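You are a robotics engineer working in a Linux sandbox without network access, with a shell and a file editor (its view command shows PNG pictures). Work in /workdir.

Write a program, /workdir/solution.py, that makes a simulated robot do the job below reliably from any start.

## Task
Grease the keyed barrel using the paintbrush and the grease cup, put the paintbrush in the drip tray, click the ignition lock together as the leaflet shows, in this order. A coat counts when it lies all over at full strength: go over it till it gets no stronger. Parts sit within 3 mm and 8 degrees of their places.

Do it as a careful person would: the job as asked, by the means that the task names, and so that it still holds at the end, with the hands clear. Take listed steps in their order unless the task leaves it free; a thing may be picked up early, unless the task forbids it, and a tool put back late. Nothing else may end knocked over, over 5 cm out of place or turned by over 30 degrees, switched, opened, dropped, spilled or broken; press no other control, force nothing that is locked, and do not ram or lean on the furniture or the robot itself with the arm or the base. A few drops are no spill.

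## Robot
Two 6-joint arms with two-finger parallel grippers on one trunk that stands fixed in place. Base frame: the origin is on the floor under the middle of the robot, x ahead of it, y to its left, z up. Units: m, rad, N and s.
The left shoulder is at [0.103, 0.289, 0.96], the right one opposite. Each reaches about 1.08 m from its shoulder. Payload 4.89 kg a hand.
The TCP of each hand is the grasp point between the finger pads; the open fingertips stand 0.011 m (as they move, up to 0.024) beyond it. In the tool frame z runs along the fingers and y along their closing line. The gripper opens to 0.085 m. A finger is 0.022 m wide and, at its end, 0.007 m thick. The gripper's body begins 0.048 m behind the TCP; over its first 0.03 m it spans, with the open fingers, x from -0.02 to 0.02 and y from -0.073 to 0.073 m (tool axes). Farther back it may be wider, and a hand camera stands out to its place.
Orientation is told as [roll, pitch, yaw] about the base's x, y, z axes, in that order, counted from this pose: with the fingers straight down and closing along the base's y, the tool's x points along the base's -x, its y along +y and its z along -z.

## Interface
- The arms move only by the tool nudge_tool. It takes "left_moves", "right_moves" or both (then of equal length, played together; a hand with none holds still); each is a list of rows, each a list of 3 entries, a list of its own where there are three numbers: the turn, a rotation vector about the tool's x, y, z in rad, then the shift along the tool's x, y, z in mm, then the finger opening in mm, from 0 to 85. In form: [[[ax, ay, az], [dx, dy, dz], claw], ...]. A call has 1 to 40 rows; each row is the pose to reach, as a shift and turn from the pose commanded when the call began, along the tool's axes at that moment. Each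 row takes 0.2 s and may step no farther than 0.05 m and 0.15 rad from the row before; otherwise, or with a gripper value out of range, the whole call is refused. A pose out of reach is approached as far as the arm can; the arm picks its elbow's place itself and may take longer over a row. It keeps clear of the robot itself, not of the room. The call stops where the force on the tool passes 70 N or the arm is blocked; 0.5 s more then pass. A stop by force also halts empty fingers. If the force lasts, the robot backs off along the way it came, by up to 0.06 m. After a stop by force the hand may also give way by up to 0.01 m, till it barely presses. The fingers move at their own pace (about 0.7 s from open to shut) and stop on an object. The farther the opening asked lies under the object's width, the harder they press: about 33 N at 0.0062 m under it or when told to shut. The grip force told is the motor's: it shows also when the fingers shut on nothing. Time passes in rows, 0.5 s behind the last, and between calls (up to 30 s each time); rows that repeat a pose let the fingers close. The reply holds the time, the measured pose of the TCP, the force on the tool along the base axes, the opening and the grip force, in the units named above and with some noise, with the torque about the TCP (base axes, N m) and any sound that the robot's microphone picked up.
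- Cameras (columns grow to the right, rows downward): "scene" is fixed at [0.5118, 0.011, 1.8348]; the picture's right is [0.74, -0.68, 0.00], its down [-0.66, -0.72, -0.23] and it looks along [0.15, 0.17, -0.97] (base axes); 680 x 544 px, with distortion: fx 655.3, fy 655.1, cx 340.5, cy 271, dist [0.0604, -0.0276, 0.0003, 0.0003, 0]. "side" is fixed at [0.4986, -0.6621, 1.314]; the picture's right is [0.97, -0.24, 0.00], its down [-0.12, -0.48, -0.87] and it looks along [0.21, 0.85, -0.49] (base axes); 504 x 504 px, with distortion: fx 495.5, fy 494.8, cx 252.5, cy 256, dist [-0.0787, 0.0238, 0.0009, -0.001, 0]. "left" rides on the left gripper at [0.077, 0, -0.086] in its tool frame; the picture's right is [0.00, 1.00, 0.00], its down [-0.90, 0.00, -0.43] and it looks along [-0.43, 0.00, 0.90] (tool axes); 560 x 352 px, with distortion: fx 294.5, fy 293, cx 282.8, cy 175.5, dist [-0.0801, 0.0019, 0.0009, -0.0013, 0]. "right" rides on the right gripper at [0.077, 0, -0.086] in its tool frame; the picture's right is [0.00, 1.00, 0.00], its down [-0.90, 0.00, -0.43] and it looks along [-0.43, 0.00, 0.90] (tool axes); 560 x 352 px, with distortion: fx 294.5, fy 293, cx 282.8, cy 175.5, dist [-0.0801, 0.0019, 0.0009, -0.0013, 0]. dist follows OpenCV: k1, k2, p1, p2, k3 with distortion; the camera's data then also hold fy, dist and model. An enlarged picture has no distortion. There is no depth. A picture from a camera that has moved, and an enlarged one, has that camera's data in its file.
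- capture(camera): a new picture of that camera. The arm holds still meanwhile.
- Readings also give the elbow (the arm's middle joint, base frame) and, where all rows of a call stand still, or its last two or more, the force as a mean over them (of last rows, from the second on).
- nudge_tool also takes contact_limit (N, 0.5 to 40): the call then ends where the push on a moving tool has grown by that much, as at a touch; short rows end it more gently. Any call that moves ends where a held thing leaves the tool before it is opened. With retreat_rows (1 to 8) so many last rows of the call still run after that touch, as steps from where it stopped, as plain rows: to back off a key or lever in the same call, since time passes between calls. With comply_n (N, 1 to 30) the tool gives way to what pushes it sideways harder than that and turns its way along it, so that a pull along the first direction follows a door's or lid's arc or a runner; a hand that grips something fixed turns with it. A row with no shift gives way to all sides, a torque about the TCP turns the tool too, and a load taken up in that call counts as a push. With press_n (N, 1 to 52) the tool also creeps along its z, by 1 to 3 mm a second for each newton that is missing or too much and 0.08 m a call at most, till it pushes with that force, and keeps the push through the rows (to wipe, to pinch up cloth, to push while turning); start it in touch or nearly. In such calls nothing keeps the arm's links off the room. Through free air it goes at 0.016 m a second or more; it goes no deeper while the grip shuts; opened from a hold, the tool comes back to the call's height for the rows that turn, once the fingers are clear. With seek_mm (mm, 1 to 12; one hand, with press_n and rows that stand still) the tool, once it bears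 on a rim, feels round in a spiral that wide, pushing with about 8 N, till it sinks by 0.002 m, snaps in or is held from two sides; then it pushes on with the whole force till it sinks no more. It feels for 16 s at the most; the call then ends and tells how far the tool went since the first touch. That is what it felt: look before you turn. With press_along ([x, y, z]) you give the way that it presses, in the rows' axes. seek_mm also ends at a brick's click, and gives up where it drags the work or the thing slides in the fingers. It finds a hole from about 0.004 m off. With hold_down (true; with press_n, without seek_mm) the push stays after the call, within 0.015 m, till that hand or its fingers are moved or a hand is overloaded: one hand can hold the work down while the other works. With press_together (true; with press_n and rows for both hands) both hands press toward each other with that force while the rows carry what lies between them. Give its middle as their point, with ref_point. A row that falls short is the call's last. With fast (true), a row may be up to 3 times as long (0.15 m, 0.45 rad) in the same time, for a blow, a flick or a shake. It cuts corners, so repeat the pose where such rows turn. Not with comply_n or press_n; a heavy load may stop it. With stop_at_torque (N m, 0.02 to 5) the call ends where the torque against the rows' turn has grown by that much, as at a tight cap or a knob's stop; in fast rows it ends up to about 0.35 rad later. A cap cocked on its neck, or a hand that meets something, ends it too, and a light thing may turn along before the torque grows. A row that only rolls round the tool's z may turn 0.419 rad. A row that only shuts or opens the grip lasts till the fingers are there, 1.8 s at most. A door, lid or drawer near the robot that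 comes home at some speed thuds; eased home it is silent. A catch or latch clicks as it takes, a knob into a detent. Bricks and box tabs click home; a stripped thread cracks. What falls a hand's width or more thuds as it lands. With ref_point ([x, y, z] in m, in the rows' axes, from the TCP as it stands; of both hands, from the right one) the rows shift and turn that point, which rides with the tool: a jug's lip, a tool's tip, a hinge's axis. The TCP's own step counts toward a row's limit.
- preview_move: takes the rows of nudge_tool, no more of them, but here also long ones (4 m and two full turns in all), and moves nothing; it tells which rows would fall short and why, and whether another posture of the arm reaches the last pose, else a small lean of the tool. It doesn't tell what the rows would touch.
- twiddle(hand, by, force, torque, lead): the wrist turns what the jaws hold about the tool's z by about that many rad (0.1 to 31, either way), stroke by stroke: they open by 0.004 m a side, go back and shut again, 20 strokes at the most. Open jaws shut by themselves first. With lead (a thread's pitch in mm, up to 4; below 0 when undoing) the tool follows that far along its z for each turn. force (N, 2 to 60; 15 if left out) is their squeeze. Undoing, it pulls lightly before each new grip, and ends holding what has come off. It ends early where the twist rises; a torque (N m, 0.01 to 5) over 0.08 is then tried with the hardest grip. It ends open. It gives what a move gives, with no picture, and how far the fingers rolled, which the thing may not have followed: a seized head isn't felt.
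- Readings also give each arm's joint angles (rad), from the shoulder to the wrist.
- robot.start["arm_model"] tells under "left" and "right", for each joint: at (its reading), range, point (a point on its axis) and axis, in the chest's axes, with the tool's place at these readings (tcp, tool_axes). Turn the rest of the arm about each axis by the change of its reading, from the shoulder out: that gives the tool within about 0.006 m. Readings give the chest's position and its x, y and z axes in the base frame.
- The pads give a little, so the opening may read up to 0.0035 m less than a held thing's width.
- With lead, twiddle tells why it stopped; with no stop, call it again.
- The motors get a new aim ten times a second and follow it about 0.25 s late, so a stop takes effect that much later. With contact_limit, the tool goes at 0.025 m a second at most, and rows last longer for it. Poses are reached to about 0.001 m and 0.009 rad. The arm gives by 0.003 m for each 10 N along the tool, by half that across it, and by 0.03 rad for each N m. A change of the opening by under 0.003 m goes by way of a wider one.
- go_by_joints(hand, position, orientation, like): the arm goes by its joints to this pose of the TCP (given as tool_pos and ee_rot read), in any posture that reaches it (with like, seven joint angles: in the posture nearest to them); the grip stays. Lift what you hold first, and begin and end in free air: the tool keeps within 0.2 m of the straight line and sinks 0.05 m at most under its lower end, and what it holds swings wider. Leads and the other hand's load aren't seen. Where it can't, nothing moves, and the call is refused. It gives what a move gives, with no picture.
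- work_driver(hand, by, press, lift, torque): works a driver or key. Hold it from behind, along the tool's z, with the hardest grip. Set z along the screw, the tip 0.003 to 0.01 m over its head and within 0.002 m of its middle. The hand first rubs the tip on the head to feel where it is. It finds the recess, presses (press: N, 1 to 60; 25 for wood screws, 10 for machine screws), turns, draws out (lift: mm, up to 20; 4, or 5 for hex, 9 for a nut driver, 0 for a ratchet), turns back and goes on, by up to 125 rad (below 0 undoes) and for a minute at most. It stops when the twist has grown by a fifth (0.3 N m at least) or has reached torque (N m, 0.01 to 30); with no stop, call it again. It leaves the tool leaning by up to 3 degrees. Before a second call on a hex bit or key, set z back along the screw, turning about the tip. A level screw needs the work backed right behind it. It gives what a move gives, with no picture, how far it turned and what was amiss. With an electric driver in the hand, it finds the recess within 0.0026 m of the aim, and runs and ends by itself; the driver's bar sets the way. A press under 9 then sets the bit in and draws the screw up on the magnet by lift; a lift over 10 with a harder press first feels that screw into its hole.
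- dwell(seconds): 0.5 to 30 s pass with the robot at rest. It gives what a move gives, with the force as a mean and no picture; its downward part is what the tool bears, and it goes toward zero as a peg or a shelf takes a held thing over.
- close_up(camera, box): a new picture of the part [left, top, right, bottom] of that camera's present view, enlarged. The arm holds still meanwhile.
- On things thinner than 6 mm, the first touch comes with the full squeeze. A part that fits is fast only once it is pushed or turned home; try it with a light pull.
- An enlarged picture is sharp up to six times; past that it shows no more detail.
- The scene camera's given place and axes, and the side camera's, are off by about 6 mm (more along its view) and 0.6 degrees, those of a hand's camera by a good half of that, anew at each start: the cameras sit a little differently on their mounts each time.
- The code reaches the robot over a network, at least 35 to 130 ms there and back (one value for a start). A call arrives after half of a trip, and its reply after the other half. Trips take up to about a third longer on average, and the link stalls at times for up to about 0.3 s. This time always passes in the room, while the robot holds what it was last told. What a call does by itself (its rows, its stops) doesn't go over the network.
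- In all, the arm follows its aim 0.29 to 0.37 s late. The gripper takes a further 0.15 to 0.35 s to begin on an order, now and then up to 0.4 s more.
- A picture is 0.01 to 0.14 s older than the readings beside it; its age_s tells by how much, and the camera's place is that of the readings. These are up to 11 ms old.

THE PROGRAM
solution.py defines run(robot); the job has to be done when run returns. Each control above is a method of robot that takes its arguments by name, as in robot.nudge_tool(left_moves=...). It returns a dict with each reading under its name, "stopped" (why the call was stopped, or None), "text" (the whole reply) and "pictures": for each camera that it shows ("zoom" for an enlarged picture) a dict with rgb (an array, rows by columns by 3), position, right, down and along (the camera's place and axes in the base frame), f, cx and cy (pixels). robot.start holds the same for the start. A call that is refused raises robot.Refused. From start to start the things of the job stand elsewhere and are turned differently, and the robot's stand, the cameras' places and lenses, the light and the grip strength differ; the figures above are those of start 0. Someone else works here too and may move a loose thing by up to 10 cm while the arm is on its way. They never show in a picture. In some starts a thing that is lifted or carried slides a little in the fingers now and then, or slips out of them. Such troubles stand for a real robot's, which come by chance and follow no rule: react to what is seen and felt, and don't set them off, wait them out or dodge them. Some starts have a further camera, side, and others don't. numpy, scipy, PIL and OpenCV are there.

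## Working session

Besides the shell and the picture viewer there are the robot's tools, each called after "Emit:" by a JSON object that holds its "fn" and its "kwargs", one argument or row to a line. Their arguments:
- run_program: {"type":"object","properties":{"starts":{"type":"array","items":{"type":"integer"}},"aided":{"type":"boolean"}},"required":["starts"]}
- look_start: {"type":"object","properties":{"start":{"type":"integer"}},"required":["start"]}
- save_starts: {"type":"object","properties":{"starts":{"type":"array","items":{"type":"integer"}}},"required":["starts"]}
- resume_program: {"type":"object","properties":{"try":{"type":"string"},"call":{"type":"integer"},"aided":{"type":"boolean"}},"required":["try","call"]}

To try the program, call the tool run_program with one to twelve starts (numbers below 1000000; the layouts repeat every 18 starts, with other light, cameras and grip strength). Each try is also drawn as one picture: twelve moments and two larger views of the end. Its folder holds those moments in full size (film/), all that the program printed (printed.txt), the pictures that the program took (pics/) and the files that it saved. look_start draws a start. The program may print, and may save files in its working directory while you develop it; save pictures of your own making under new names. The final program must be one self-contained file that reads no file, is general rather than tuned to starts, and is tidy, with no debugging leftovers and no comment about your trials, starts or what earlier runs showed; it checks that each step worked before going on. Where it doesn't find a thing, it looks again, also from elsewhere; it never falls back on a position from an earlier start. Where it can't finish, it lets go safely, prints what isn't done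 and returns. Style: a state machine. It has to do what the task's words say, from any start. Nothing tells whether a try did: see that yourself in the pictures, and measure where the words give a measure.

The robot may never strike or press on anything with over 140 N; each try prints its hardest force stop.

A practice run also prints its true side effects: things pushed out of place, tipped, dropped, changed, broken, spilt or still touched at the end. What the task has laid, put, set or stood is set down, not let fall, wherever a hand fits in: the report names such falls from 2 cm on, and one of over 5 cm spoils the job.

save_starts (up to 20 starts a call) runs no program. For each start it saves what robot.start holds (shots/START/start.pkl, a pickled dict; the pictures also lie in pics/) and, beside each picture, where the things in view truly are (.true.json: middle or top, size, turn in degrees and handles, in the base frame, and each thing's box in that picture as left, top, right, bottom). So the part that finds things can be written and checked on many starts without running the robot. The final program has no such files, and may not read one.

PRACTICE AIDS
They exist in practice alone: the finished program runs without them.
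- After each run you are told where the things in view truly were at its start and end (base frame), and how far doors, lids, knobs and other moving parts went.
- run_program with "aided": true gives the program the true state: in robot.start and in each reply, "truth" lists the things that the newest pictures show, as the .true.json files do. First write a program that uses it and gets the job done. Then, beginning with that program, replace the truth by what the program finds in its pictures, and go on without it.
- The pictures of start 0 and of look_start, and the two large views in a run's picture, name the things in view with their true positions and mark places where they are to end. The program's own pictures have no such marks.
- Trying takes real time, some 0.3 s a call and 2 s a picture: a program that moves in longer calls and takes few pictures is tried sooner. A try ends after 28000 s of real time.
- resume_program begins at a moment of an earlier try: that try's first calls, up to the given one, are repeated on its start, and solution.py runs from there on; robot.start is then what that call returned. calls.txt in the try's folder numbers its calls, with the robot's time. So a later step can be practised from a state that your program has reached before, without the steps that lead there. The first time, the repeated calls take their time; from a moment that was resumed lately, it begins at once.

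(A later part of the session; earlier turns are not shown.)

```bash
cd /workdir; ls; wc -l src/*; cat src/80_job.py
```

```text
data
pics
runs
shots
solution.py
src
start0
tmp
tools
   106 src/00_head.py
   208 src/10_arm.py
   140 src/20_shapes.py
   205 src/30_models.py
   312 src/40_vision.py
    71 src/45_rig.py
   182 src/50_bench.py
   236 src/55_plan.py
    76 src/60_pilot.py
   280 src/65_eyes.py
   183 src/70_hands.py
   161 src/75_painter.py
   129 src/80_job.py
  2289 total
# ---------------------------------------------------------------- the job

class State(Enum):
    ORIENT = auto()
    SURVEY = auto()
    TAKE_BRUSH = auto()
    TAKE_BARREL = auto()
    GREASE = auto()
    STOW_BRUSH = auto()
    STAND_BARREL = auto()
    FIT_PART = auto()
    RECOVER = auto()
    GIVE_UP = auto()
    DONE = auto()


class Job:
    """The state machine: each state is a method that returns the next state."""
    MOST_TROUBLES, MOST_SECONDS = 40, 5000

    def __init__(self, robot):
        self.rig, self.bench = Rig(robot), Bench()
        self.pilot, self.planner = Pilot(self.rig, self.bench), Planner(self.rig, self.bench)
        self.eyes = Eyes(self.rig, self.bench, self.pilot)
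        self.hands = Hands(self.rig, self.bench, self.pilot, self.eyes, self.planner)
        self.painter = Painter(self.rig, self.bench, self.pilot, self.eyes)
        self.oriented, self.troubles = False, 0

    @property
    def greased(self):
        return not self.painter.wanting

    def run(self):
        state = State.ORIENT
        while state is not State.DONE:
            print(f"{self.rig.readings['time']:5.0f} s  {state.name}")
            try:
                state = getattr(self, state.name.lower())()
            except Exception as trouble:
                print("trouble:", trouble)
                self.troubles += 1
                hopeless = self.troubles > self.MOST_TROUBLES or self.rig.readings["time"] > self.MOST_SECONDS
                state = State.GIVE_UP if hopeless else State.RECOVER
        print("not done: " + "; ".join(self.undone()) if self.undone() else "the job is done")

    def undone(self):
        steps = [("greasing the barrel", self.greased), ("the brush in the drip tray", self.bench.brush_in_tray())]
        steps += [(f"fitting the {part.name}", self.bench.holds(part)) for part in self.bench.parts]
        return [step for step, done in steps if not done]

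    def orient(self):
        for arm in self.rig.arms:
            arm.move(arm.rest)
        self.eyes.find_station()
        seen = []
        for arm in self.rig.arms:
            self.bench.nest = self.eyes.calibrate(arm)
            seen.append(self.bench.nest)
        self.bench.nest = nudged(seen[0], difference(seen[1], seen[0]) / 2)
        self.oriented = True
        return State.SURVEY

    def survey(self):
        self.eyes.survey()
        self.bench.fitted = list(itertools.takewhile(lambda p: p.clicked or self.bench.seated(p), self.bench.fitted))
        if not self.greased or not self.bench.brush_in_tray():
            return State.TAKE_BRUSH
        return State.DONE if self.bench.fitted == self.bench.parts else State.FIT_PART

    def take_brush(self):
        if self.greased:
            self.hands.take(self.bench.brush, self.planner.to_tray)
            return State.STOW_BRUSH
        self.hands.free(self.bench.barrel, self.planner.to_hold)
        self.hands.take(self.bench.brush, self.planner.to_paint)
        if not self.painter.charge:
            self.painter.dip()
        return State.TAKE_BARREL

    def take_barrel(self):
        self.hands.take(self.bench.barrel, self.planner.to_hold)
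        return State.GREASE

    def grease(self):
        self.painter.coat()
        return State.STOW_BRUSH if self.greased else State.GREASE

    def stow_brush(self):
        arm = self.rig.holder_of(self.bench.brush)
        self.hands.put(arm, self.planner.goal_for(arm, self.planner.tray_goals()))
        self.bench.tray.presumed = True
        return State.STAND_BARREL

    def stand_barrel(self):
        arm = self.rig.holder_of(self.bench.barrel)
        if arm:
            self.hands.put(arm, self.planner.resting_place(arm))
        return State.SURVEY

    def fit_part(self):
        part = self.bench.parts[len(self.bench.fitted)]
        if not part.clicked and not self.bench.seated(part, 3.0 if part.snaps else 1.8):
            plan = self.hands.take(part, self.planner.to_seat)
            self.hands.insert(plan.arm, plan.goal)
        if part.snaps and not part.clicked and self.bench.seated(part, 3.0):
            self.hands.thumb(part)
        if not part.clicked and not self.bench.seated(part, 0.8 if part.snaps else 1.8):
            raise Trouble(f"the {part.name} does not sit right")
        self.bench.fitted.append(part)
        return State.SURVEY

    def recover(self):
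        if not self.oriented:
            return State.ORIENT
        self.hands.empty()
        return State.SURVEY

    def give_up(self):
        if self.oriented:
            with suppress(Exception):
                self.hands.empty()
            for arm, step in itertools.product(self.rig.arms, (self.hands.lower, self.pilot.make_way)):
                with suppress(Exception):
                    step(arm)
        return State.DONE


def run(robot):
    Job(robot).run()
```

```bash
cd /workdir; cat src/60_pilot.py; diff data/src_r33/60_pilot.py src/60_pilot.py
```

```text
# ---------------------------------------------------------------- moving about

class Pilot:
    """Takes the hands from place to place over the things on the bench."""

    def __init__(self, rig, bench):
        self.rig, self.bench = rig, bench

    @staticmethod
    def outline(arm):
        """Points of the hand and of what it holds, in the tool's frame."""
        load = arm.load
        hand = hand_shape(load.grip.width if load else arm.jaw).samples[::2, :3]
        return np.vstack([hand, carry(load.seat, load.thing.points)]) if load else hand

    @staticmethod
    def lowest(pose, points):
        return carry(pose, points)[:, 2].min()

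    def clearance(self, arm, poses):
        points, obstacles = self.outline(arm), self.bench.obstacles()
        return min(gaps(arm_points(arm, pose, points), obstacles).min() for pose in poses)

    def route(self, arm, goal):
        """Up, across and down to the goal, and nowhere higher than the things on the way make it."""
        points = self.outline(arm)

        def raised(pose, height):
            return arm.drawn_in(shifted(pose, UP * max(0, self.bench.nest[2, 3] + height - self.lowest(pose, points))))

        def height_at(pose):
            merits = {}
            for height in range(40 if arm.load else 80, 161, 10):
                clear = self.clearance(arm, [raised(pose, height)])
                merits[height] = min(clear, FAR - 1) - height / 100
                if clear > FAR - 1:
                    break
            return max(merits, key=merits.get)

        poses = [arm.aim] + arm.steps([goal], 22, 0.069)
        heights = [height_at(pose) for pose in poses]
        way = [raised(pose, max(heights[max(0, k - 3):k + 4])) for k, pose in enumerate(poses)]
        return [way[0], *way[:-1:2], way[-1], way[-1], goal, goal]

    def spread(self, arm, jaw):
        """Has an empty hand open so far on its next move, and lifts it first if it has no room for that."""
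        cramped = gaps(carry(arm.aim, hand_shape(jaw).samples[:, :3]), self.bench.obstacles()).min() < 6
        if cramped and jaw > arm.jaw:
            arm.move(arm.drawn_in(shifted(arm.aim, 45 * UP)))
        arm.jaw = jaw

    def fly(self, arm, goal):
        arm.move(*self.route(arm, goal), step=49.0)

    def go(self, arm, goal, jaw=None):
        """Moves a hand to the goal, once the other one is out of the way."""
        if jaw is not None and arm.load is None:
            self.spread(arm, jaw)
        way, other = self.route(arm, goal), self.rig.other(arm)
        for aside in (260, 390, 520):
            if min(arm.room(pose, other) for pose in way) < (0 if other.load else 25):
                self.make_way(other, aside)
        arm.move(*way, step=49.0)

    def make_way(self, arm, aside=260):
        """Takes an empty hand to its rest, and a loaded one this far to its own side of the bench."""
        if arm.load:
            here, there = carry(arm.carried, arm.load.thing.shape.middle), self.bench.at(-110, aside * arm.outward, 75)
            swung = spin(arm.heading(there) - arm.heading(here))
            goal = frame(there + swung @ (arm.aim[:3, 3] - here), swung @ arm.aim[:3, :3])
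            goal = arm.drawn_in(shifted(goal, UP * (there[2] - self.lowest(goal, self.outline(arm)))))
        else:
            self.spread(arm, WIDE)
            goal = arm.rest
        if norm(arm.aim[:3, 3] - goal[:3, 3]) > 10:
            self.fly(arm, goal)
51a52,54
>     def fly(self, arm, goal):
>         arm.move(*self.route(arm, goal), step=49.0)
> 
57c60
<         for aside in (260, 400):
---
>         for aside in (260, 390, 520):
73c76
<             arm.move(*self.route(arm, goal), step=49.0)
---
>             self.fly(arm, goal)
```

```bash
cd /workdir; cat src/00_head.py src/10_arm.py src/45_rig.py
```

```text
"""Grease the keyed barrel, lay the brush in the drip tray, click the ignition lock together.

Lengths are in mm, angles in rad, and poses are 4 x 4 matrices in the base frame.
"""
import itertools
import math
import re
from contextlib import suppress
from copy import copy
from dataclasses import dataclass
from enum import Enum, auto
from functools import cached_property, lru_cache, reduce

import cv2
import numpy as np
from scipy.linalg import block_diag
from scipy.spatial.transform import Rotation

DEG = np.pi / 180
UP = np.array([0.0, 0.0, 1.0])


class Trouble(Exception):
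    """A step did not work out."""


# ---------------------------------------------------------------- geometry

def unit(v):
    v = np.asarray(v, float)
    return v / np.sqrt((v * v).sum(axis=-1, keepdims=True) + 1e-24)


def norm(v):
    return math.hypot(*v)


def cross(a, b):
    return np.array([a[1] * b[2] - a[2] * b[1], a[2] * b[0] - a[0] * b[2], a[0] * b[1] - a[1] * b[0]])


def wrap(angle):
    return (angle + np.pi) % (2 * np.pi) - np.pi


def turn(vector):
    return cv2.Rodrigues(np.asarray(vector, float))[0]


def turn_vector(R):
    return Rotation.from_matrix(R[:3, :3]).as_rotvec()


def spin(angle):
    return turn(UP * angle)


def swing(a, b):
    """The shortest rotation that takes direction a to direction b."""
    return turn(unit(cross(a, b)) * angle_between(a, b))


def angle_between(a, b):
    return math.atan2(norm(cross(a, b)), np.dot(a, b))


def level(angle):
    return np.array([math.cos(angle), math.sin(angle), 0.0])


def bearing(v):
    return math.atan2(v[1], v[0])


def frame(position=(0, 0, 0), R=np.eye(3)):
    T = np.eye(4)
    T[:3, :3], T[:3, 3] = R, position
    return T


def inverse(T):
    return frame(-T[:3, :3].T @ T[:3, 3], T[:3, :3].T)


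def carry(T, points):
    return np.asarray(points, float) @ T[:3, :3].T + T[:3, 3]


def shifted(T, offset):
    return frame(T[:3, 3] + offset, T[:3, :3])


def nudged(T, step):
    """T turned about its own origin by step[3:] and shifted by step[:3]."""
    return frame(T[:3, 3] + step[:3], turn(step[3:]) @ T[:3, :3])


def difference(T, start):
    """The step that nudges start onto T."""
    return np.r_[T[:3, 3] - start[:3, 3], turn_vector(T[:3, :3] @ start[:3, :3].T)]


def stiffness(shift, tilt, yaw, height=None):
    """The prior of a pose that is known to within these spreads."""
    return np.diag(np.array([shift, shift, height or shift, tilt, tilt, yaw], float) ** -2.0)

# ---------------------------------------------------------------- arms

FINGERS_DOWN = np.diag([-1.0, 1.0, -1.0])
ROLL_RANGE = 166 * DEG
REACH_SPARE = 9.0
WIDE = 85.0
GIVE = np.array([0.15, 0.15, 0.3])      # mm for each newton along the tool's axes


def tip_length(opening):
    """How far the fingertips stand beyond the TCP."""
    return np.interp(opening, [0, 15, 30, 50, 68, 85], [24.0, 24.1, 23.5, 20.9, 16.9, 10.9])


def hand_axes(yaw, lean=0.0, towards=0.0):
    """Fingers down at this yaw, then swung by lean so that they point towards a bearing."""
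    return turn(level(towards - np.pi / 2) * lean) @ spin(yaw) @ FINGERS_DOWN


@dataclass
class Load:
    """What a hand holds, where it sits in the tool's frame, and how it is held."""
    thing: "Thing"
    seat: np.ndarray
    grip: "Grip"

    def __post_init__(self):
        self.as_grasped = self.seat

    @property
    def swung(self):
        return angle_between(self.as_grasped[:3, 2], self.seat[:3, 2])


class Arm:
    """One arm: its readings, its reach and its moves."""

    def __init__(self, rig, side):
        self.rig, self.side = rig, side
        model = rig.robot.start["arm_model"][side]
        joints = 1000 * np.array(model["point"])
        across = np.array(model["axis"][1])
        self.shoulder = joints[0] + 1000 * np.array(rig.readings["chest position"])
        self.offset = float((joints[6] - joints[0]) @ across)
        flat = joints - np.outer(joints @ across, across)
        self.span = norm(flat[3] - flat[1]) + norm(flat[4] - flat[3])
        wrist = joints[5] + across * ((joints[6] - joints[5]) @ across)
        self.wrist_link = abs(float((joints[6] - joints[5]) @ model["axis"][5]))
        self.hand_length = float((1000 * np.array(model["tcp"]) - wrist) @ model["tool_axes"][2])
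        self.outward = np.sign(self.shoulder[1])
        self.rest = frame(self.shoulder + (340, 140 * self.outward, 60), hand_axes(20 * DEG * self.outward))
        self.aim, self.jaw, self.load = self.pose, min(WIDE, self.opening), None
        self.clicked = False

    def reading(self, name):
        return np.array(self.rig.readings[f"{self.side}_{name}"], float)

    @property
    def pose(self):
        axes = Rotation.from_euler("xyz", self.reading("ee_rot")).as_matrix() @ FINGERS_DOWN
        return frame(1000 * self.reading("tool_pos"), axes)

    @property
    def opening(self):
        return 1000 * float(self.reading("gripper_width"))

    @property
    def carried(self):
        return self.pose @ self.load.seat

    def wrist(self, T):
        """For a hand pose: the middle of the wrist, the link that leads to it, and the bearing of the arm."""
        middle = T[:3, 3] - self.hand_length * T[:3, 2]
        out = middle - self.shoulder
        heading = bearing(out) - math.asin(max(-1.0, min(1.0, self.offset / norm(out[:2]))))
        return middle, unit(cross(T[:3, 2], level(heading + np.pi / 2))), heading

    def joints(self, T):
        """The middles of the three wrist joints."""
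        middle, link, heading = self.wrist(T)
        second = middle - self.wrist_link * link
        return np.array([middle, second, second - self.offset * level(heading + np.pi / 2)])

    def spare(self, T):
        """How much reach is left at a hand pose."""
        stretch = norm(self.joints(T)[2] - self.shoulder)
        return min(self.span - stretch, stretch - 220)

    def roll(self, T):
        link = self.wrist(T)[1]
        return math.atan2(-T[:3, 1] @ link, -T[:3, 0] @ link)

    def reaches(self, T):
        return self.spare(T) > REACH_SPARE and abs(self.roll(T)) < ROLL_RANGE

    def heading(self, point):
        return self.wrist(frame(point, FINGERS_DOWN))[2]

    def balls(self, T):
        """Middles and radii of balls that cover the hand, its load, the wrist and the forearm at a hand pose."""
        joints = self.joints(T)
        forearm = joints[2] + np.outer((90, 180), unit(self.shoulder + 300 * UP - joints[2]))
        middles = [carry(T, [(0, 0, -5), (0, 0, -65), (80, 0, -100), (0, 0, -150)]), joints, forearm]
        radii = [40, 72, 30, 48, 55, 55, 60, 60, 60]
        if self.load:
            middles.append(carry(T @ self.load.seat, np.outer(np.linspace(0, self.load.thing.shape.high[2], 6), UP)))
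            radii += [10] * 6
        return np.vstack(middles), np.array(radii)

    def room(self, T, other):
        """About how far this arm, at a hand pose, stays from the other arm as that stands."""
        (own, own_radii), (others, other_radii) = self.balls(T), other.balls(other.aim)
        return float((np.linalg.norm(own[:, None] - others, axis=2) - own_radii[:, None] - other_radii).min())

    def split(self, T):
        """Position, lean vector and a yaw that is unwrapped as the wrist can take it."""
        lean = swing(-UP, T[:3, 2])
        yaw, near = bearing(-(lean.T @ T[:3, 0])), self.wrist(T)[2] + self.roll(T)
        return np.r_[T[:3, 3], turn_vector(lean), near + wrap(yaw - near)]

    @staticmethod
    def join(v):
        return frame(v[:3], turn(v[3:6]) @ spin(v[6]) @ FINGERS_DOWN)

    def steps(self, way, step, swivel=0.14):
        """Poses, a step or a swivel apart, from the present aim through the poses of the way."""
        poses, last = [], self.split(self.aim)
        for goal in map(self.split, way):
            change = goal - last
            count = max(1, math.ceil(max(norm(change[:3]) / step, (norm(change[3:6]) + abs(change[6])) / swivel)))
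            poses += [self.join(last + change * k / count) for k in range(1, count + 1)]
            last = goal
        return poses

    def drawn_in(self, T):
        """The pose drawn towards the shoulder as far as the reach needs."""
        for _ in range(30):
            if self.spare(T) > REACH_SPARE / 2:
                break
            T = shifted(T, -4 * level(bearing(T[:3, 3] - self.shoulder)))
        return T

    def send(self, poses, **options):
        """Runs the poses as the rows of one call, listens for a click, and tells why it was stopped, if it was."""
        local = [inverse(self.aim) @ T for T in poses]
        rows = [[turn_vector(T).tolist(), T[:3, 3].tolist(), float(self.jaw)] for T in local]
        reply = self.rig.call("nudge_tool", **{self.side + "_moves": rows}, **options)
        self.aim = self.pose
        self.clicked |= bool(re.search(r"heard:.*(snap|click)", reply["text"]))
        self.rig.check_loads()
        return reply["stopped"]

    def astray(self, T):
        """How far the hand is from a pose, with a hundredth of a radian counted as a millimetre."""
        error = difference(self.pose, T)
        return max(norm(error[:3]), 100 * norm(error[3:]))

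    def play(self, poses, **options):
        """Runs through the poses. Tells whether a touch ended that; any other hitch is a Trouble."""
        for first in range(0, len(poses), 40):
            batch = poses[first:first + 40]
            stopped, goal = self.send(batch, **options), batch[-1]
            if not stopped and self.astray(goal) > 3:
                stopped = self.send([self.aim]) or self.send(self.steps([goal], 25.0), **options)
            if stopped and "contact_limit" in options:
                return True
            if stopped or self.astray(goal) > 8:
                raise Trouble(f"the {self.side} arm did not arrive: {stopped or 'it fell short'}")
            if self.astray(goal) < 3:
                self.aim = nudged(goal, 0.25 * difference(self.pose, goal))
        return False

    def move(self, *way, step=45.0, **options):
        return self.play(self.steps(way, step), **options)

    def feel(self, goal, limit, step=2.0):
        """Creeps towards the goal; tells whether it touched something on the way."""
        return self.move(goal, step=step, contact_limit=limit)

    def press(self, way, force, rows=5, **options):
        self.send([self.aim] * rows, press_n=force, press_along=(way @ self.aim[:3, :3]).tolist(), **options)

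    def ease(self):
        """Backs off till the hand barely presses."""
        for _ in range(3):
            force, axes = self.reading("ft_force"), self.aim[:3, :3]
            if norm(force) < 3:
                break
            self.send([shifted(self.aim, axes @ (GIVE * (force @ axes)))] * 3)

    def settle(self, goal):
        """Small corrections till the measured pose is near the goal."""
        for _ in range(2):
            error = difference(goal, self.pose)
            if norm(error[:3]) < 0.7:
                break
            self.move(nudged(self.aim, 0.7 * error))

    def set_jaw(self, opening):
        """Opens or shuts the fingers and waits till they are at rest."""
        self.jaw = opening
        self.play([self.aim])
        for _ in range(3):
            last = self.opening
            self.play([self.aim])
            if abs(self.opening - last) < 0.6:
                break

class Camera:
    """A fixed camera or a hand's camera, used through enlarged pictures."""

    def __init__(self, rig, name, arm=None):
        self.rig, self.name, self.arm = rig, name, arm
        self.lens = rig.robot.start["pictures"][name]
        self.mount = inverse(self.carrier) @ camera_pose(self.lens)
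        self.bench_tint = None

    @property
    def carrier(self):
        return self.arm.pose if self.arm else np.eye(4)

    def hand_pose(self, point, distance, axes):
        """The hand pose with these axes that has the point straight ahead of the camera."""
        return frame(point - axes @ carry(self.mount, [0, 0, distance]), axes)

    def faces(self, point):
        """Whether the point is close in front of the camera."""
        local = carry(inverse(self.carrier @ self.mount), point)
        return norm(local) < 450 and angle_between(local, UP) < 36 * DEG

    def look(self, point, half):
        """A view of what lies within half of the point."""
        local = carry(inverse(self.carrier @ self.mount), point)
        flat = local[:2] / max(local[2], 1.0)
        k1, k2 = self.lens.get("dist", (0, 0))[:2]
        r2 = min(flat @ flat, 1.2)
        middle = [self.lens["cx"], self.lens["cy"]] + self.lens["f"] * flat * (1 + k1 * r2 + k2 * r2 ** 2)
        size = np.array(self.lens["rgb"].shape[1::-1])
        extent = np.clip(half * self.lens["f"] / max(local[2], 1.0) / size[1], 1 / 12, 1 / 2) * size
        middle = np.clip(middle, extent, size - extent)
        box = [int(round(v)) for v in np.r_[middle - extent, middle + extent]]
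        picture = self.rig.call("close_up", camera=self.name, box=box)["pictures"]["zoom"]
        return View(picture, self.carrier @ self.mount, norm(local))


class Rig:
    """The robot with its newest readings, its arms and its cameras."""

    def __init__(self, robot):
        self.robot, self.readings = robot, dict(robot.start)
        self.left, self.right = Arm(self, "left"), Arm(self, "right")
        self.arms = (self.left, self.right)
        for arm in self.arms:
            arm.camera = Camera(self, arm.side, arm)
        self.scene = Camera(self, "scene")

    def other(self, arm):
        return self.left if arm is self.right else self.right

    def holder_of(self, thing):
        return next((arm for arm in self.arms if arm.load and arm.load.thing is thing), None)

    def call(self, name, **arguments):
        try:
            reply = getattr(self.robot, name)(**arguments)
        except self.robot.Refused as refusal:
            raise Trouble(f"{name} was refused: {refusal}") from refusal
        self.readings.update(reply)
        return reply

    def check_loads(self):
        for arm in self.arms:
            if arm.load and arm.opening < 0.5 * arm.load.grip.width:
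                thing = arm.load.thing
                fall = carry(arm.carried, thing.shape.middle)[2] - BENCH_HEIGHT - 20
                thing.last_seen, arm.load = shifted(arm.carried, -fall * UP), None
                raise Trouble(f"the {thing.name} slipped out of the {arm.side} hand")
```

```bash
cd /workdir; cat src/50_bench.py src/55_plan.py
```

```text
# ---------------------------------------------------------------- the bench

WORK_AREA = np.array([[-215.0, -255.0], [235.0, 420.0]])
FAR = 12.0


def gaps(points, obstacles, far=FAR):
    """The least distance, up to far, from the points to each obstacle."""
    found, columns = [], np.vstack([np.transpose(points), np.ones(len(points))])
    for shape, pose in obstacles:
        local = inverse(pose)[:3] @ columns
        near = local[:, (np.abs(local - shape.middle[:, None]) < (shape.high - shape.middle + far)[:, None]).all(axis=0)]
        found.append(min(far, shape.distance(near.T).min()) if near.size else far)
    return np.array(found or [far])


def tilt_of(pose):
    return angle_between(pose[:3, 2], UP)


class Bench:
    """What is known about the bench and the things on it."""

    def __init__(self):
        self.nest = None
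        self.leaflet = frame((160, 0, 0))       # its foot, in the nest's frame
        self.parts = lock_parts()
        self.barrel = self.parts[-1]
        self.cup, self.tray, self.brush = grease_kit()
        self.things = [self.cup, self.tray, self.brush, *self.parts]
        self.fitted = []

    def at(self, x, y, z=0.0):
        return carry(self.nest, (x, y, z))

    def grid(self, low, high, pitch):
        return np.array([self.at(x, y) for x in np.arange(low[0], high[0], pitch)
                         for y in np.arange(low[1], high[1], pitch)])

    def fixtures(self):
        return [(shape, self.nest) for shape in (TABLE, *FIXTURES)]

    def loose(self, *without):
        return [thing for thing in self.things if thing.pose is not None and thing not in without]

    def obstacles(self, *without):
        keep_out = [(LEAFLET, self.nest @ self.leaflet @ LEAFLET_SLOPE), (NEXT_STATION, self.nest)]
        return self.fixtures() + keep_out + [(thing.shape, thing.pose) for thing in self.loose(*without)]

    def screens(self, point, *without):
        """What stands near enough to the point to hide something there."""
        return [(thing.shape, thing.pose) for thing in self.loose(self.tray, *without)
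                if norm(thing.middle - point) < thing.shape.radius + 45]

    def rested(self, thing, pose, way):
        """The pose moved along the upward way till the thing just lies on what is under it."""
        supports = self.fixtures() + [(t.shape, t.pose) for t in (self.tray,) if t.pose is not None and t is not thing]
        pose = shifted(pose, 24 * way / way[2])
        for _ in range(8):
            pose = shifted(pose, -way * gaps(carry(pose, thing.points), supports).min())
        return pose

    def oddness(self, thing, pose):
        """How far the thing would sink into something at this pose, or float over everything."""
        others = [(other.shape, other.pose) for other in self.loose(thing, *self.clashes(thing, pose))]
        return abs(gaps(carry(pose, thing.points), self.fixtures() + others).min())

    def clashes(self, thing, pose):
        """The other things that are believed to be just where the thing would be at this pose."""
        middle = carry(pose, thing.shape.middle)
        others = [] if thing is self.tray else self.loose(thing, self.tray, *self.fitted)
        return [other for other in others if norm(other.middle - middle) < 12
                or thing.shape.distance(carry(inverse(pose), [other.middle]))[0] < 0]

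    def bench_tint(self, view, nest):
        bare = carry(nest, [(x, y, 0) for x in (-98, -92, -86) for y in range(-200, 400, 4)])
        return np.median(tint(view.colours(bare[view.shows(bare)])), axis=0)

    def find_leaflet(self, view):
        """Its foot is the line behind the work at which a view of the bench turns brighter the most."""
        strips = np.array([[(side * x, y, 0) for x in (1.5, 4, 8) for y in range(-160, 170, 8)] for side in (-1, 1)])

        def contrast(foot):
            before, behind = tint(view.colours(carry(self.nest @ foot, strips)))[..., 0].mean(axis=1)
            return behind - before

        feet = [frame((x, 0, 0), spin(yaw * DEG)) for x in range(165, 250, 2) for yaw in range(-16, 17)]
        self.leaflet = max((foot for foot in feet if contrast(foot) > 0.15), key=contrast, default=self.leaflet)

    def mask(self, view, thing):
        """How far each pixel counts in a search for the thing: not beyond the work area, and little on other things."""
        (x0, y0), (x1, y1) = WORK_AREA
        areas = [(carry(place, list(itertools.product(xs, ys, [0]))), value) for place, xs, ys, value in (
            (self.nest, (x0, x1), (y0, y1), 1.0), (self.nest, (85, x1), (280, y1), 0.4),
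            (self.nest @ self.leaflet, (8, 120), (-240, 220), 0.0))]
        areas += [(carry(other.pose, other.points), 0.3) for other in self.loose(thing, self.tray)]
        mask = np.zeros(view.rgb.shape[:2], np.float32)
        for points, value in areas:
            cv2.fillConvexPoly(mask, cv2.convexHull(view.project(points).astype(np.int32)), value)
        return mask

    def likeness(self, view, thing):
        """How like the thing's colour each pixel is; as metal mirrors and glares, no colour is ruled out."""
        tints = tint(cv2.GaussianBlur(view.rgb, (0, 0), 1)) - self.bench_tint(view, self.nest)
        off = (tints - thing.colour) / thing.spread
        return np.float32(self.mask(view, thing) * (0.25 + 0.75 / (1 + np.sum(off ** 2, axis=2) ** 2)))

    def sifted(self, view, thing):
        """The view to seek a thing in: for a part, one without the edges of the fixtures and of the grease kit."""
        known = [(shape, self.nest) for shape in FIXTURES] + [(kit.shape, kit.pose) for kit in self.loose(*self.parts)]
        return view.without(known) if thing in self.parts else view

    def scan(self, view, thing, tilts):
        """Pairs of pose and score for where the thing may be in a view of the whole work area."""
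        shape, view, likeness, tried = thing.shape, self.sifted(view, thing), self.likeness(view, thing), []
        size = np.ptp(WORK_AREA, axis=0)
        cell = size / ((3, 4) if shape.high[2] < 60 and shape.radius < 100 else (1, 1))
        for attitude in thing.attitudes(tilts, 90 * DEG, 7 if shape.radius > 100 else 10):
            lift = 4 - ((shape.body - shape.middle) @ attitude[2]).min()
            for x, y in itertools.product(*(np.arange(*span) for span in zip(WORK_AREA[0] + cell / 2, WORK_AREA[1], cell))):
                guess = thing.placed(self.at(x, y, lift), attitude)
                tried.append(view.search(shape, guess, 0.53 * max(cell), 2.0, likeness))
        spots = []
        for pose, _ in sorted(tried, key=lambda entry: -entry[1]):
            near = sum(norm(carry(pose, shape.middle) - carry(spot, shape.middle)) < 20 for spot in spots)
            if near < 2 and len(spots) < 10:
                spots.append(pose)
        found = []
        for pose in spots:
            pose = self.rested(thing, pose, unit(view.eye - carry(pose, shape.middle)))
            prior = stiffness(4, 0.2 if thing in self.parts else 0.003, 0.2, height=1)
            pose = fit(shape, pose, [view], prior, shape.pitch * np.array([3, 2.3, 1.5, 1]))
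            found.append(view.search(shape, pose, 0, likeness=likeness))
        return found

    def free_spots(self, thing, count=2):
        """Flat places, well apart, where the thing can stand clear of the others and of the nest."""
        places = [(other, other.last_seen if other.pose is None else other.pose) for other in self.things]
        others = np.vstack([carry(pose, other.points[::4]) for other, pose in places
                            if other is not thing and pose is not None])

        def merit(point):
            room = min(np.linalg.norm((others - point)[:, :2], axis=1).min(), norm(point - self.at(0, 0)) - 35)
            return min(room, 85) - 0.08 * norm(point - self.at(-50, 120))

        chosen = []
        rim = np.array([min(thing.shape.radius + 4, 34) * level(angle) for angle in ANY_YAW[::3]] + [np.zeros(3)])
        for point in sorted(self.grid((-155, 40), (70, 330), 15), key=merit, reverse=True):
            if len(chosen) < count and all(norm(point - other) > 55 for other in chosen):
                heights = [10 - gaps([place + 10 * UP], self.fixtures()).min() for place in point + rim]
                if np.ptp(heights) < 0.5:
                    chosen.append(point + heights[0] * UP)
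        return chosen

    def twist(self, part):
        """By how much a part is turned from the way that the leaflet shows."""
        yaw = bearing(self.nest[:3, :3].T @ part.pose[:3, 0])
        return (yaw + part.period / 2) % part.period - part.period / 2 if part.period else 0.0

    def seated(self, part, depth=1.8):
        """Whether a part is in its place, turned rightly, and down to within this depth."""
        if part.pose is None:
            return False
        off = part.pose[:3, 3] - self.at(0, 0, part.seat)
        upright = tilt_of(part.pose) < 6 * DEG and abs(self.twist(part)) < 7 * DEG
        return upright and norm(off[:2]) < 2.6 and -2 < off[2] < depth

    def under_brush(self, part):
        if self.brush.pose is None or part is self.brush:
            return False
        risen = np.vstack([carry(part.pose, part.points) + height * UP for height in range(8, 50, 8)])
        return gaps(risen, [(BRUSH, self.brush.pose)]).min() < 0

    def holds(self, part):
        return part in self.fitted and self.seated(part)

    def brush_in_tray(self):
        if self.brush.pose is None or self.tray.pose is None:
            return False
        local = carry(inverse(self.tray.pose) @ self.brush.pose, [(0, 0, 0), (0, 0, BRUSH.high[2])])
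        return bool(np.all(np.abs(local) < (30, 151, 14)))

# ---------------------------------------------------------------- planning grasps

HOVER = 42.0        # the hand waits this far above its grasp
MOST_LEAN = 66 * DEG
LEANS = DEG * np.array([0, 7, -7, 15, -15] + [sign * a for a in range(25, 125, 10) for sign in (1, -1)])


@dataclass
class Stance:
    """A hand's pose on a grip, in the thing's frame and before its yaw about the thing's axis."""
    grip: Grip
    lean: float
    pose: np.ndarray
    cost: float


@dataclass
class Plan:
    arm: Arm
    grip: Grip
    grasp: np.ndarray   # the hand's pose at the thing
    goal: np.ndarray    # the thing's pose when it is put down
    cost: float


def stances(grips, leans, depths=(2, 4, 6.5, 10), aside=0.0):
    """The stances in which the pads, their middle or a strip aside of it, cover enough of the grip; firmest first."""
    found = []
    for grip, lean, share, depth in itertools.product(grips, leans, (0.2, 0.5, 0.8), depths):
        axes = FINGERS_DOWN @ turn([0, lean, 0])
        tips = UP * (grip.low + share * (grip.high - grip.low)) + axes @ (aside * np.sign(axes[2, 0]), 0, depth)
        on_pad = (np.outer(np.arange(grip.low + 0.25, grip.high, 0.5), UP) - tips) @ axes
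        covered = 0.5 * np.sum((np.abs(on_pad[:, 0]) < 10) & (on_pad[:, 2] < -0.7))
        if covered >= 4:
            slant = abs(math.sin(lean))
            cost = grip.cost + 0.8 * slant + max(0, 14 - covered) / 5 + 0.35 * max(0, 5 - depth) * slant
            found.append(Stance(grip, lean, frame(tips - tip_length(grip.width) * axes[:, 2], axes), cost))
    return sorted(found, key=lambda stance: stance.cost)


@lru_cache(maxsize=None)
def hand_points(grip):
    """Points on a hand that is about to close on this grip."""
    shut = hand_shape(grip.width).samples[:, :3]
    return np.vstack([hand_shape(grip.span).samples[::2, :3], shut[shut[:, 2] > 18]])


def way_out(hand):
    """The steepest way up along the faces of the pads."""
    return unit(UP - hand[:3, 1] * hand[2, 1])


def arm_points(arm, hand, points):
    """Points of the hand and its load, and the sides of the wrist that face the bench and the leaflet."""
    joints = arm.joints(hand)
    return np.vstack([carry(hand, points), joints - 62 * UP, joints + 62 * unit((1, 0, -0.6))])


def strain(arm, hand, grip, obstacles):
    """How awkward a hand pose is to reach and how tight it is there; infinite if it will not do."""
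    if -hand[2, 2] < math.cos(MOST_LEAN):
        return np.inf
    hover = shifted(hand, HOVER * way_out(hand))
    spare, roll = min(arm.spare(hand), arm.spare(hover)), abs(arm.roll(hand))
    if spare < REACH_SPARE or roll > ROLL_RANGE - 10 * DEG:
        return np.inf
    points = arm_points(arm, hand, hand_points(grip))
    clear = gaps(points, obstacles)
    if clear.min() < 0.8 or any(gaps(points + up * way_out(hand), obstacles).min() < 0.8 for up in (14, 28, HOVER)):
        return np.inf
    return 3 * np.sum(np.maximum(0, 1 - clear / 6) ** 2) + max(0, 25 - spare) / 25 + 0.08 * roll + 1 + hand[2, 2]


def landing(arm, seat, grip, goals, obstacles):
    """The least awkward hand pose that brings a thing, seated so in the hand, to one of the goals."""
    best, unseat = (np.inf, None), inverse(seat)
    for cost, goal in goals:
        if cost < best[0] - 0.3:
            hand = goal @ unseat
            best = min(best, (cost + strain(arm, hand, grip, obstacles), hand), key=lambda entry: entry[0])
    return best


def plan_move(thing, goals, any_yaw, choices, arms, obstacles):
    """The best way to take the thing to one of the goals, which are pairs of cost and pose; or None.

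    With any_yaw, the thing may arrive turned about its own axis.
    """
    best, loosest = None, np.inf
    for stance in choices:
        if stance.cost > loosest:
            break
        grip, landings = stance.grip, {}
        for arm, yaw in itertools.product(arms, grip.yaws_on(thing.pose)):
            hold, key = frame(R=spin(yaw)) @ stance.pose, (arm, None if any_yaw else yaw)
            grasp = thing.pose @ hold
            if stance.cost + landings.get(key, [0])[0] >= (best.cost if best else np.inf):
                continue
            cost = stance.cost + strain(arm, grasp, grip, obstacles)
            if cost == np.inf or thing.shape.distance(carry(hold, hand_shape(grip.width + 4).samples[:, :3])).min() < 1:
                continue
            if key not in landings:
                landings[key] = landing(arm, inverse(stance.pose if any_yaw else hold), grip, goals, obstacles)
            cost += landings[key][0]
            if cost < (best.cost if best else np.inf):
                best = Plan(arm, grip, grasp, landings[key][1] @ inverse(hold), cost)
                loosest = min(loosest, cost - 0.2, stance.cost + max(0.8, cost / 3))
    return best


class Planner:
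    """Chooses the goals for a thing and finds the grasp that takes it there."""

    def __init__(self, rig, bench):
        self.rig, self.bench = rig, bench
        self.slack = 0.0        # in a tight place, the fingers may be stopped this much short of their grasp

    @property
    def idle(self):
        return [arm for arm in self.rig.arms if arm.load is None]

    def obstacles(self, *without):
        return [(shape, shifted(pose, -self.slack * UP)) for shape, pose in self.bench.obstacles(*without)]

    def seat_goals(self, part):
        yaws = np.arange(0, 359 * DEG, part.period) if part.period else ANY_YAW
        return [(0.0, self.bench.nest @ frame(part.seat * UP, spin(yaw))) for yaw in yaws]

    def spot_goals(self, part, attitudes):
        """The free places with each of the attitudes, which are pairs of cost and turn."""
        return [(0.3 * rank + cost, frame(spot - (part.points @ attitude[2]).min() * UP, attitude))
                for rank, spot in enumerate(self.bench.free_spots(part)) for cost, attitude in attitudes]

    def standing_goals(self, part):
        """Upright on a free place; a round part is squat, and rights itself from a slant."""
        slants = (0,) if part.period else (0, 22 * DEG, -22 * DEG)
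        return self.spot_goals(part, [(2 * abs(slant), spin(yaw) @ turn([0, slant, 0]))
                                      for slant in slants for yaw in ANY_YAW[::3]])

    def lying_goals(self, part):
        """On its side with its top towards the robot, from where a hand can stand it up."""
        axis = part.pose[:3, 2]
        headings = [bearing(axis)] if abs(axis[2]) < 0.7 else bearing(part.pose[:3, 0]) + ANY_YAW[::6]
        return self.spot_goals(part, [
            (abs(off), spin(np.pi + off - heading) @ swing(axis, level(heading)) @ part.pose[:3, :3])
            for heading in headings for off in (0, 35 * DEG, -35 * DEG)])

    def held_goals(self, arm):
        """On a free place, tilted as the thing now is in the hand."""
        return self.spot_goals(arm.load.thing, [(0.0, spin(yaw) @ arm.carried[:3, :3]) for yaw in ANY_YAW[::2]])

    def brush_goals(self, pose, lifts):
        """The brush over a pose, rolled any way and lifted a little, as the fingers need room under it."""
        return [(0.2 * lift, shifted(pose, lift * UP) @ frame(R=spin(yaw))) for lift in lifts for yaw in ANY_YAW]

    def rest_goals(self):
        return self.brush_goals(self.bench.nest @ BRUSH_ON_REST, (0, 3, 6, 10, 14))

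    def tray_goals(self):
        brush, floor = self.bench.brush, carry(self.bench.tray.pose, (0, 0, 8.4))
        poses = [brush.placed(floor, self.bench.tray.pose[:3, :3] @ turn([end, 0, 0])) for end in (LYING, -LYING)]
        return [goal for pose in poses for goal in self.brush_goals(pose, (3, 7, 10, 13, 16, 19))]

    def to_seat(self, part, *without):
        goals = self.seat_goals(part)
        loose = [(other.shape, other.pose) for other in self.bench.loose(part, *self.bench.fitted, *without)]
        if gaps(carry(goals[0][1], part.points), loose).min() < 4:
            return None
        return plan_move(part, goals, not part.period, stances(part.grips, LEANS[:7]), self.idle,
                         self.obstacles(part, *without))

    def to_spot(self, part, *without):
        """To a free place, upright if that can be done at once and else on its side."""
        obstacles, ways = self.obstacles(part, *without), [(self.standing_goals(part), True)]
        ways += [(self.lying_goals(part), False)] if tilt_of(part.pose) > 50 * DEG else []
        leans, aside = (np.pi - LEANS, -7) if tilt_of(part.pose) > 125 * DEG else (LEANS, 7)
        choices = [stances(part.grips, leans), stances(part.grips, leans[5:], aside=aside)]
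        plans = (plan_move(part, goals, any_yaw, choice, self.idle, obstacles)
                 for goals, any_yaw in ways for choice in choices)
        return next(filter(None, plans), None)

    def to_hold(self, barrel, *without):
        """The barrel by the flats of its key, in line with the left hand."""
        return plan_move(barrel, self.standing_goals(barrel), True, stances([KEY_FLATS], LEANS[:1]), [self.rig.left],
                         self.obstacles(barrel, *without))

    def to_paint(self, brush, *without):
        """The brush deep in the right hand, slanting forward like a pen."""
        return plan_move(brush, self.tray_goals(), True, stances([HANDLE], [60 * DEG], [9]), [self.rig.right],
                         self.obstacles(brush, *without))

    def to_rest(self, brush, *without):
        return self.lay_brush(self.rest_goals(), without)

    def to_tray(self, brush, *without):
        return self.lay_brush(self.tray_goals(), without)

    def lay_brush(self, goals, without):
        brush, choices = self.bench.brush, stances([HANDLE, HANDLE_MIDDLE], [LYING], (3.0, 6.5))
        return plan_move(brush, goals, True, choices, self.idle, self.obstacles(brush, *without))

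    def goal_for(self, arm, *choices):
        """The goal that suits what the hand holds, from the first of these lists that has one."""
        for goals in choices:
            hand = landing(arm, arm.load.seat, arm.load.grip, goals, self.bench.obstacles())[1]
            if hand is not None:
                return hand @ arm.load.seat
        raise Trouble(f"there is no room to put down the {arm.load.thing.name}")

    def resting_place(self, arm):
        """Where to put what the hand holds out of the way."""
        if arm.load.thing is self.bench.brush:
            return self.goal_for(arm, self.rest_goals(), self.tray_goals())
        return self.goal_for(arm, self.standing_goals(arm.load.thing), self.held_goals(arm))

    def in_the_way(self, thing, planner):
        """A loose thing near this one or near the nest without which the planner finds a way; or None."""
        def distance(other):
            near = gaps(carry(other.pose, other.points), [(thing.shape, thing.pose)], 90)[0]
            return min(near, norm(other.middle - self.bench.at(0, 0)))

        others = [other for other in self.bench.loose(thing, *self.bench.fitted) if other.grips]
        others = sorted((other for other in others if distance(other) < 80), key=distance)
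        for count in range(1, len(others) + 1):
            if planner(thing, *others[:count]):
                return others[count - 1]
        return None

    def clearing(self, thing, planner):
        """What to move first, and how, where the planner cannot take a thing as it lies."""
        brush = self.bench.brush
        moved = brush if self.bench.under_brush(thing) else self.in_the_way(thing, planner) or thing
        if moved is not brush:
            return moved, self.to_spot(moved)
        return brush, self.to_rest(brush) if thing is brush or self.bench.brush_in_tray() else self.to_tray(brush)
```

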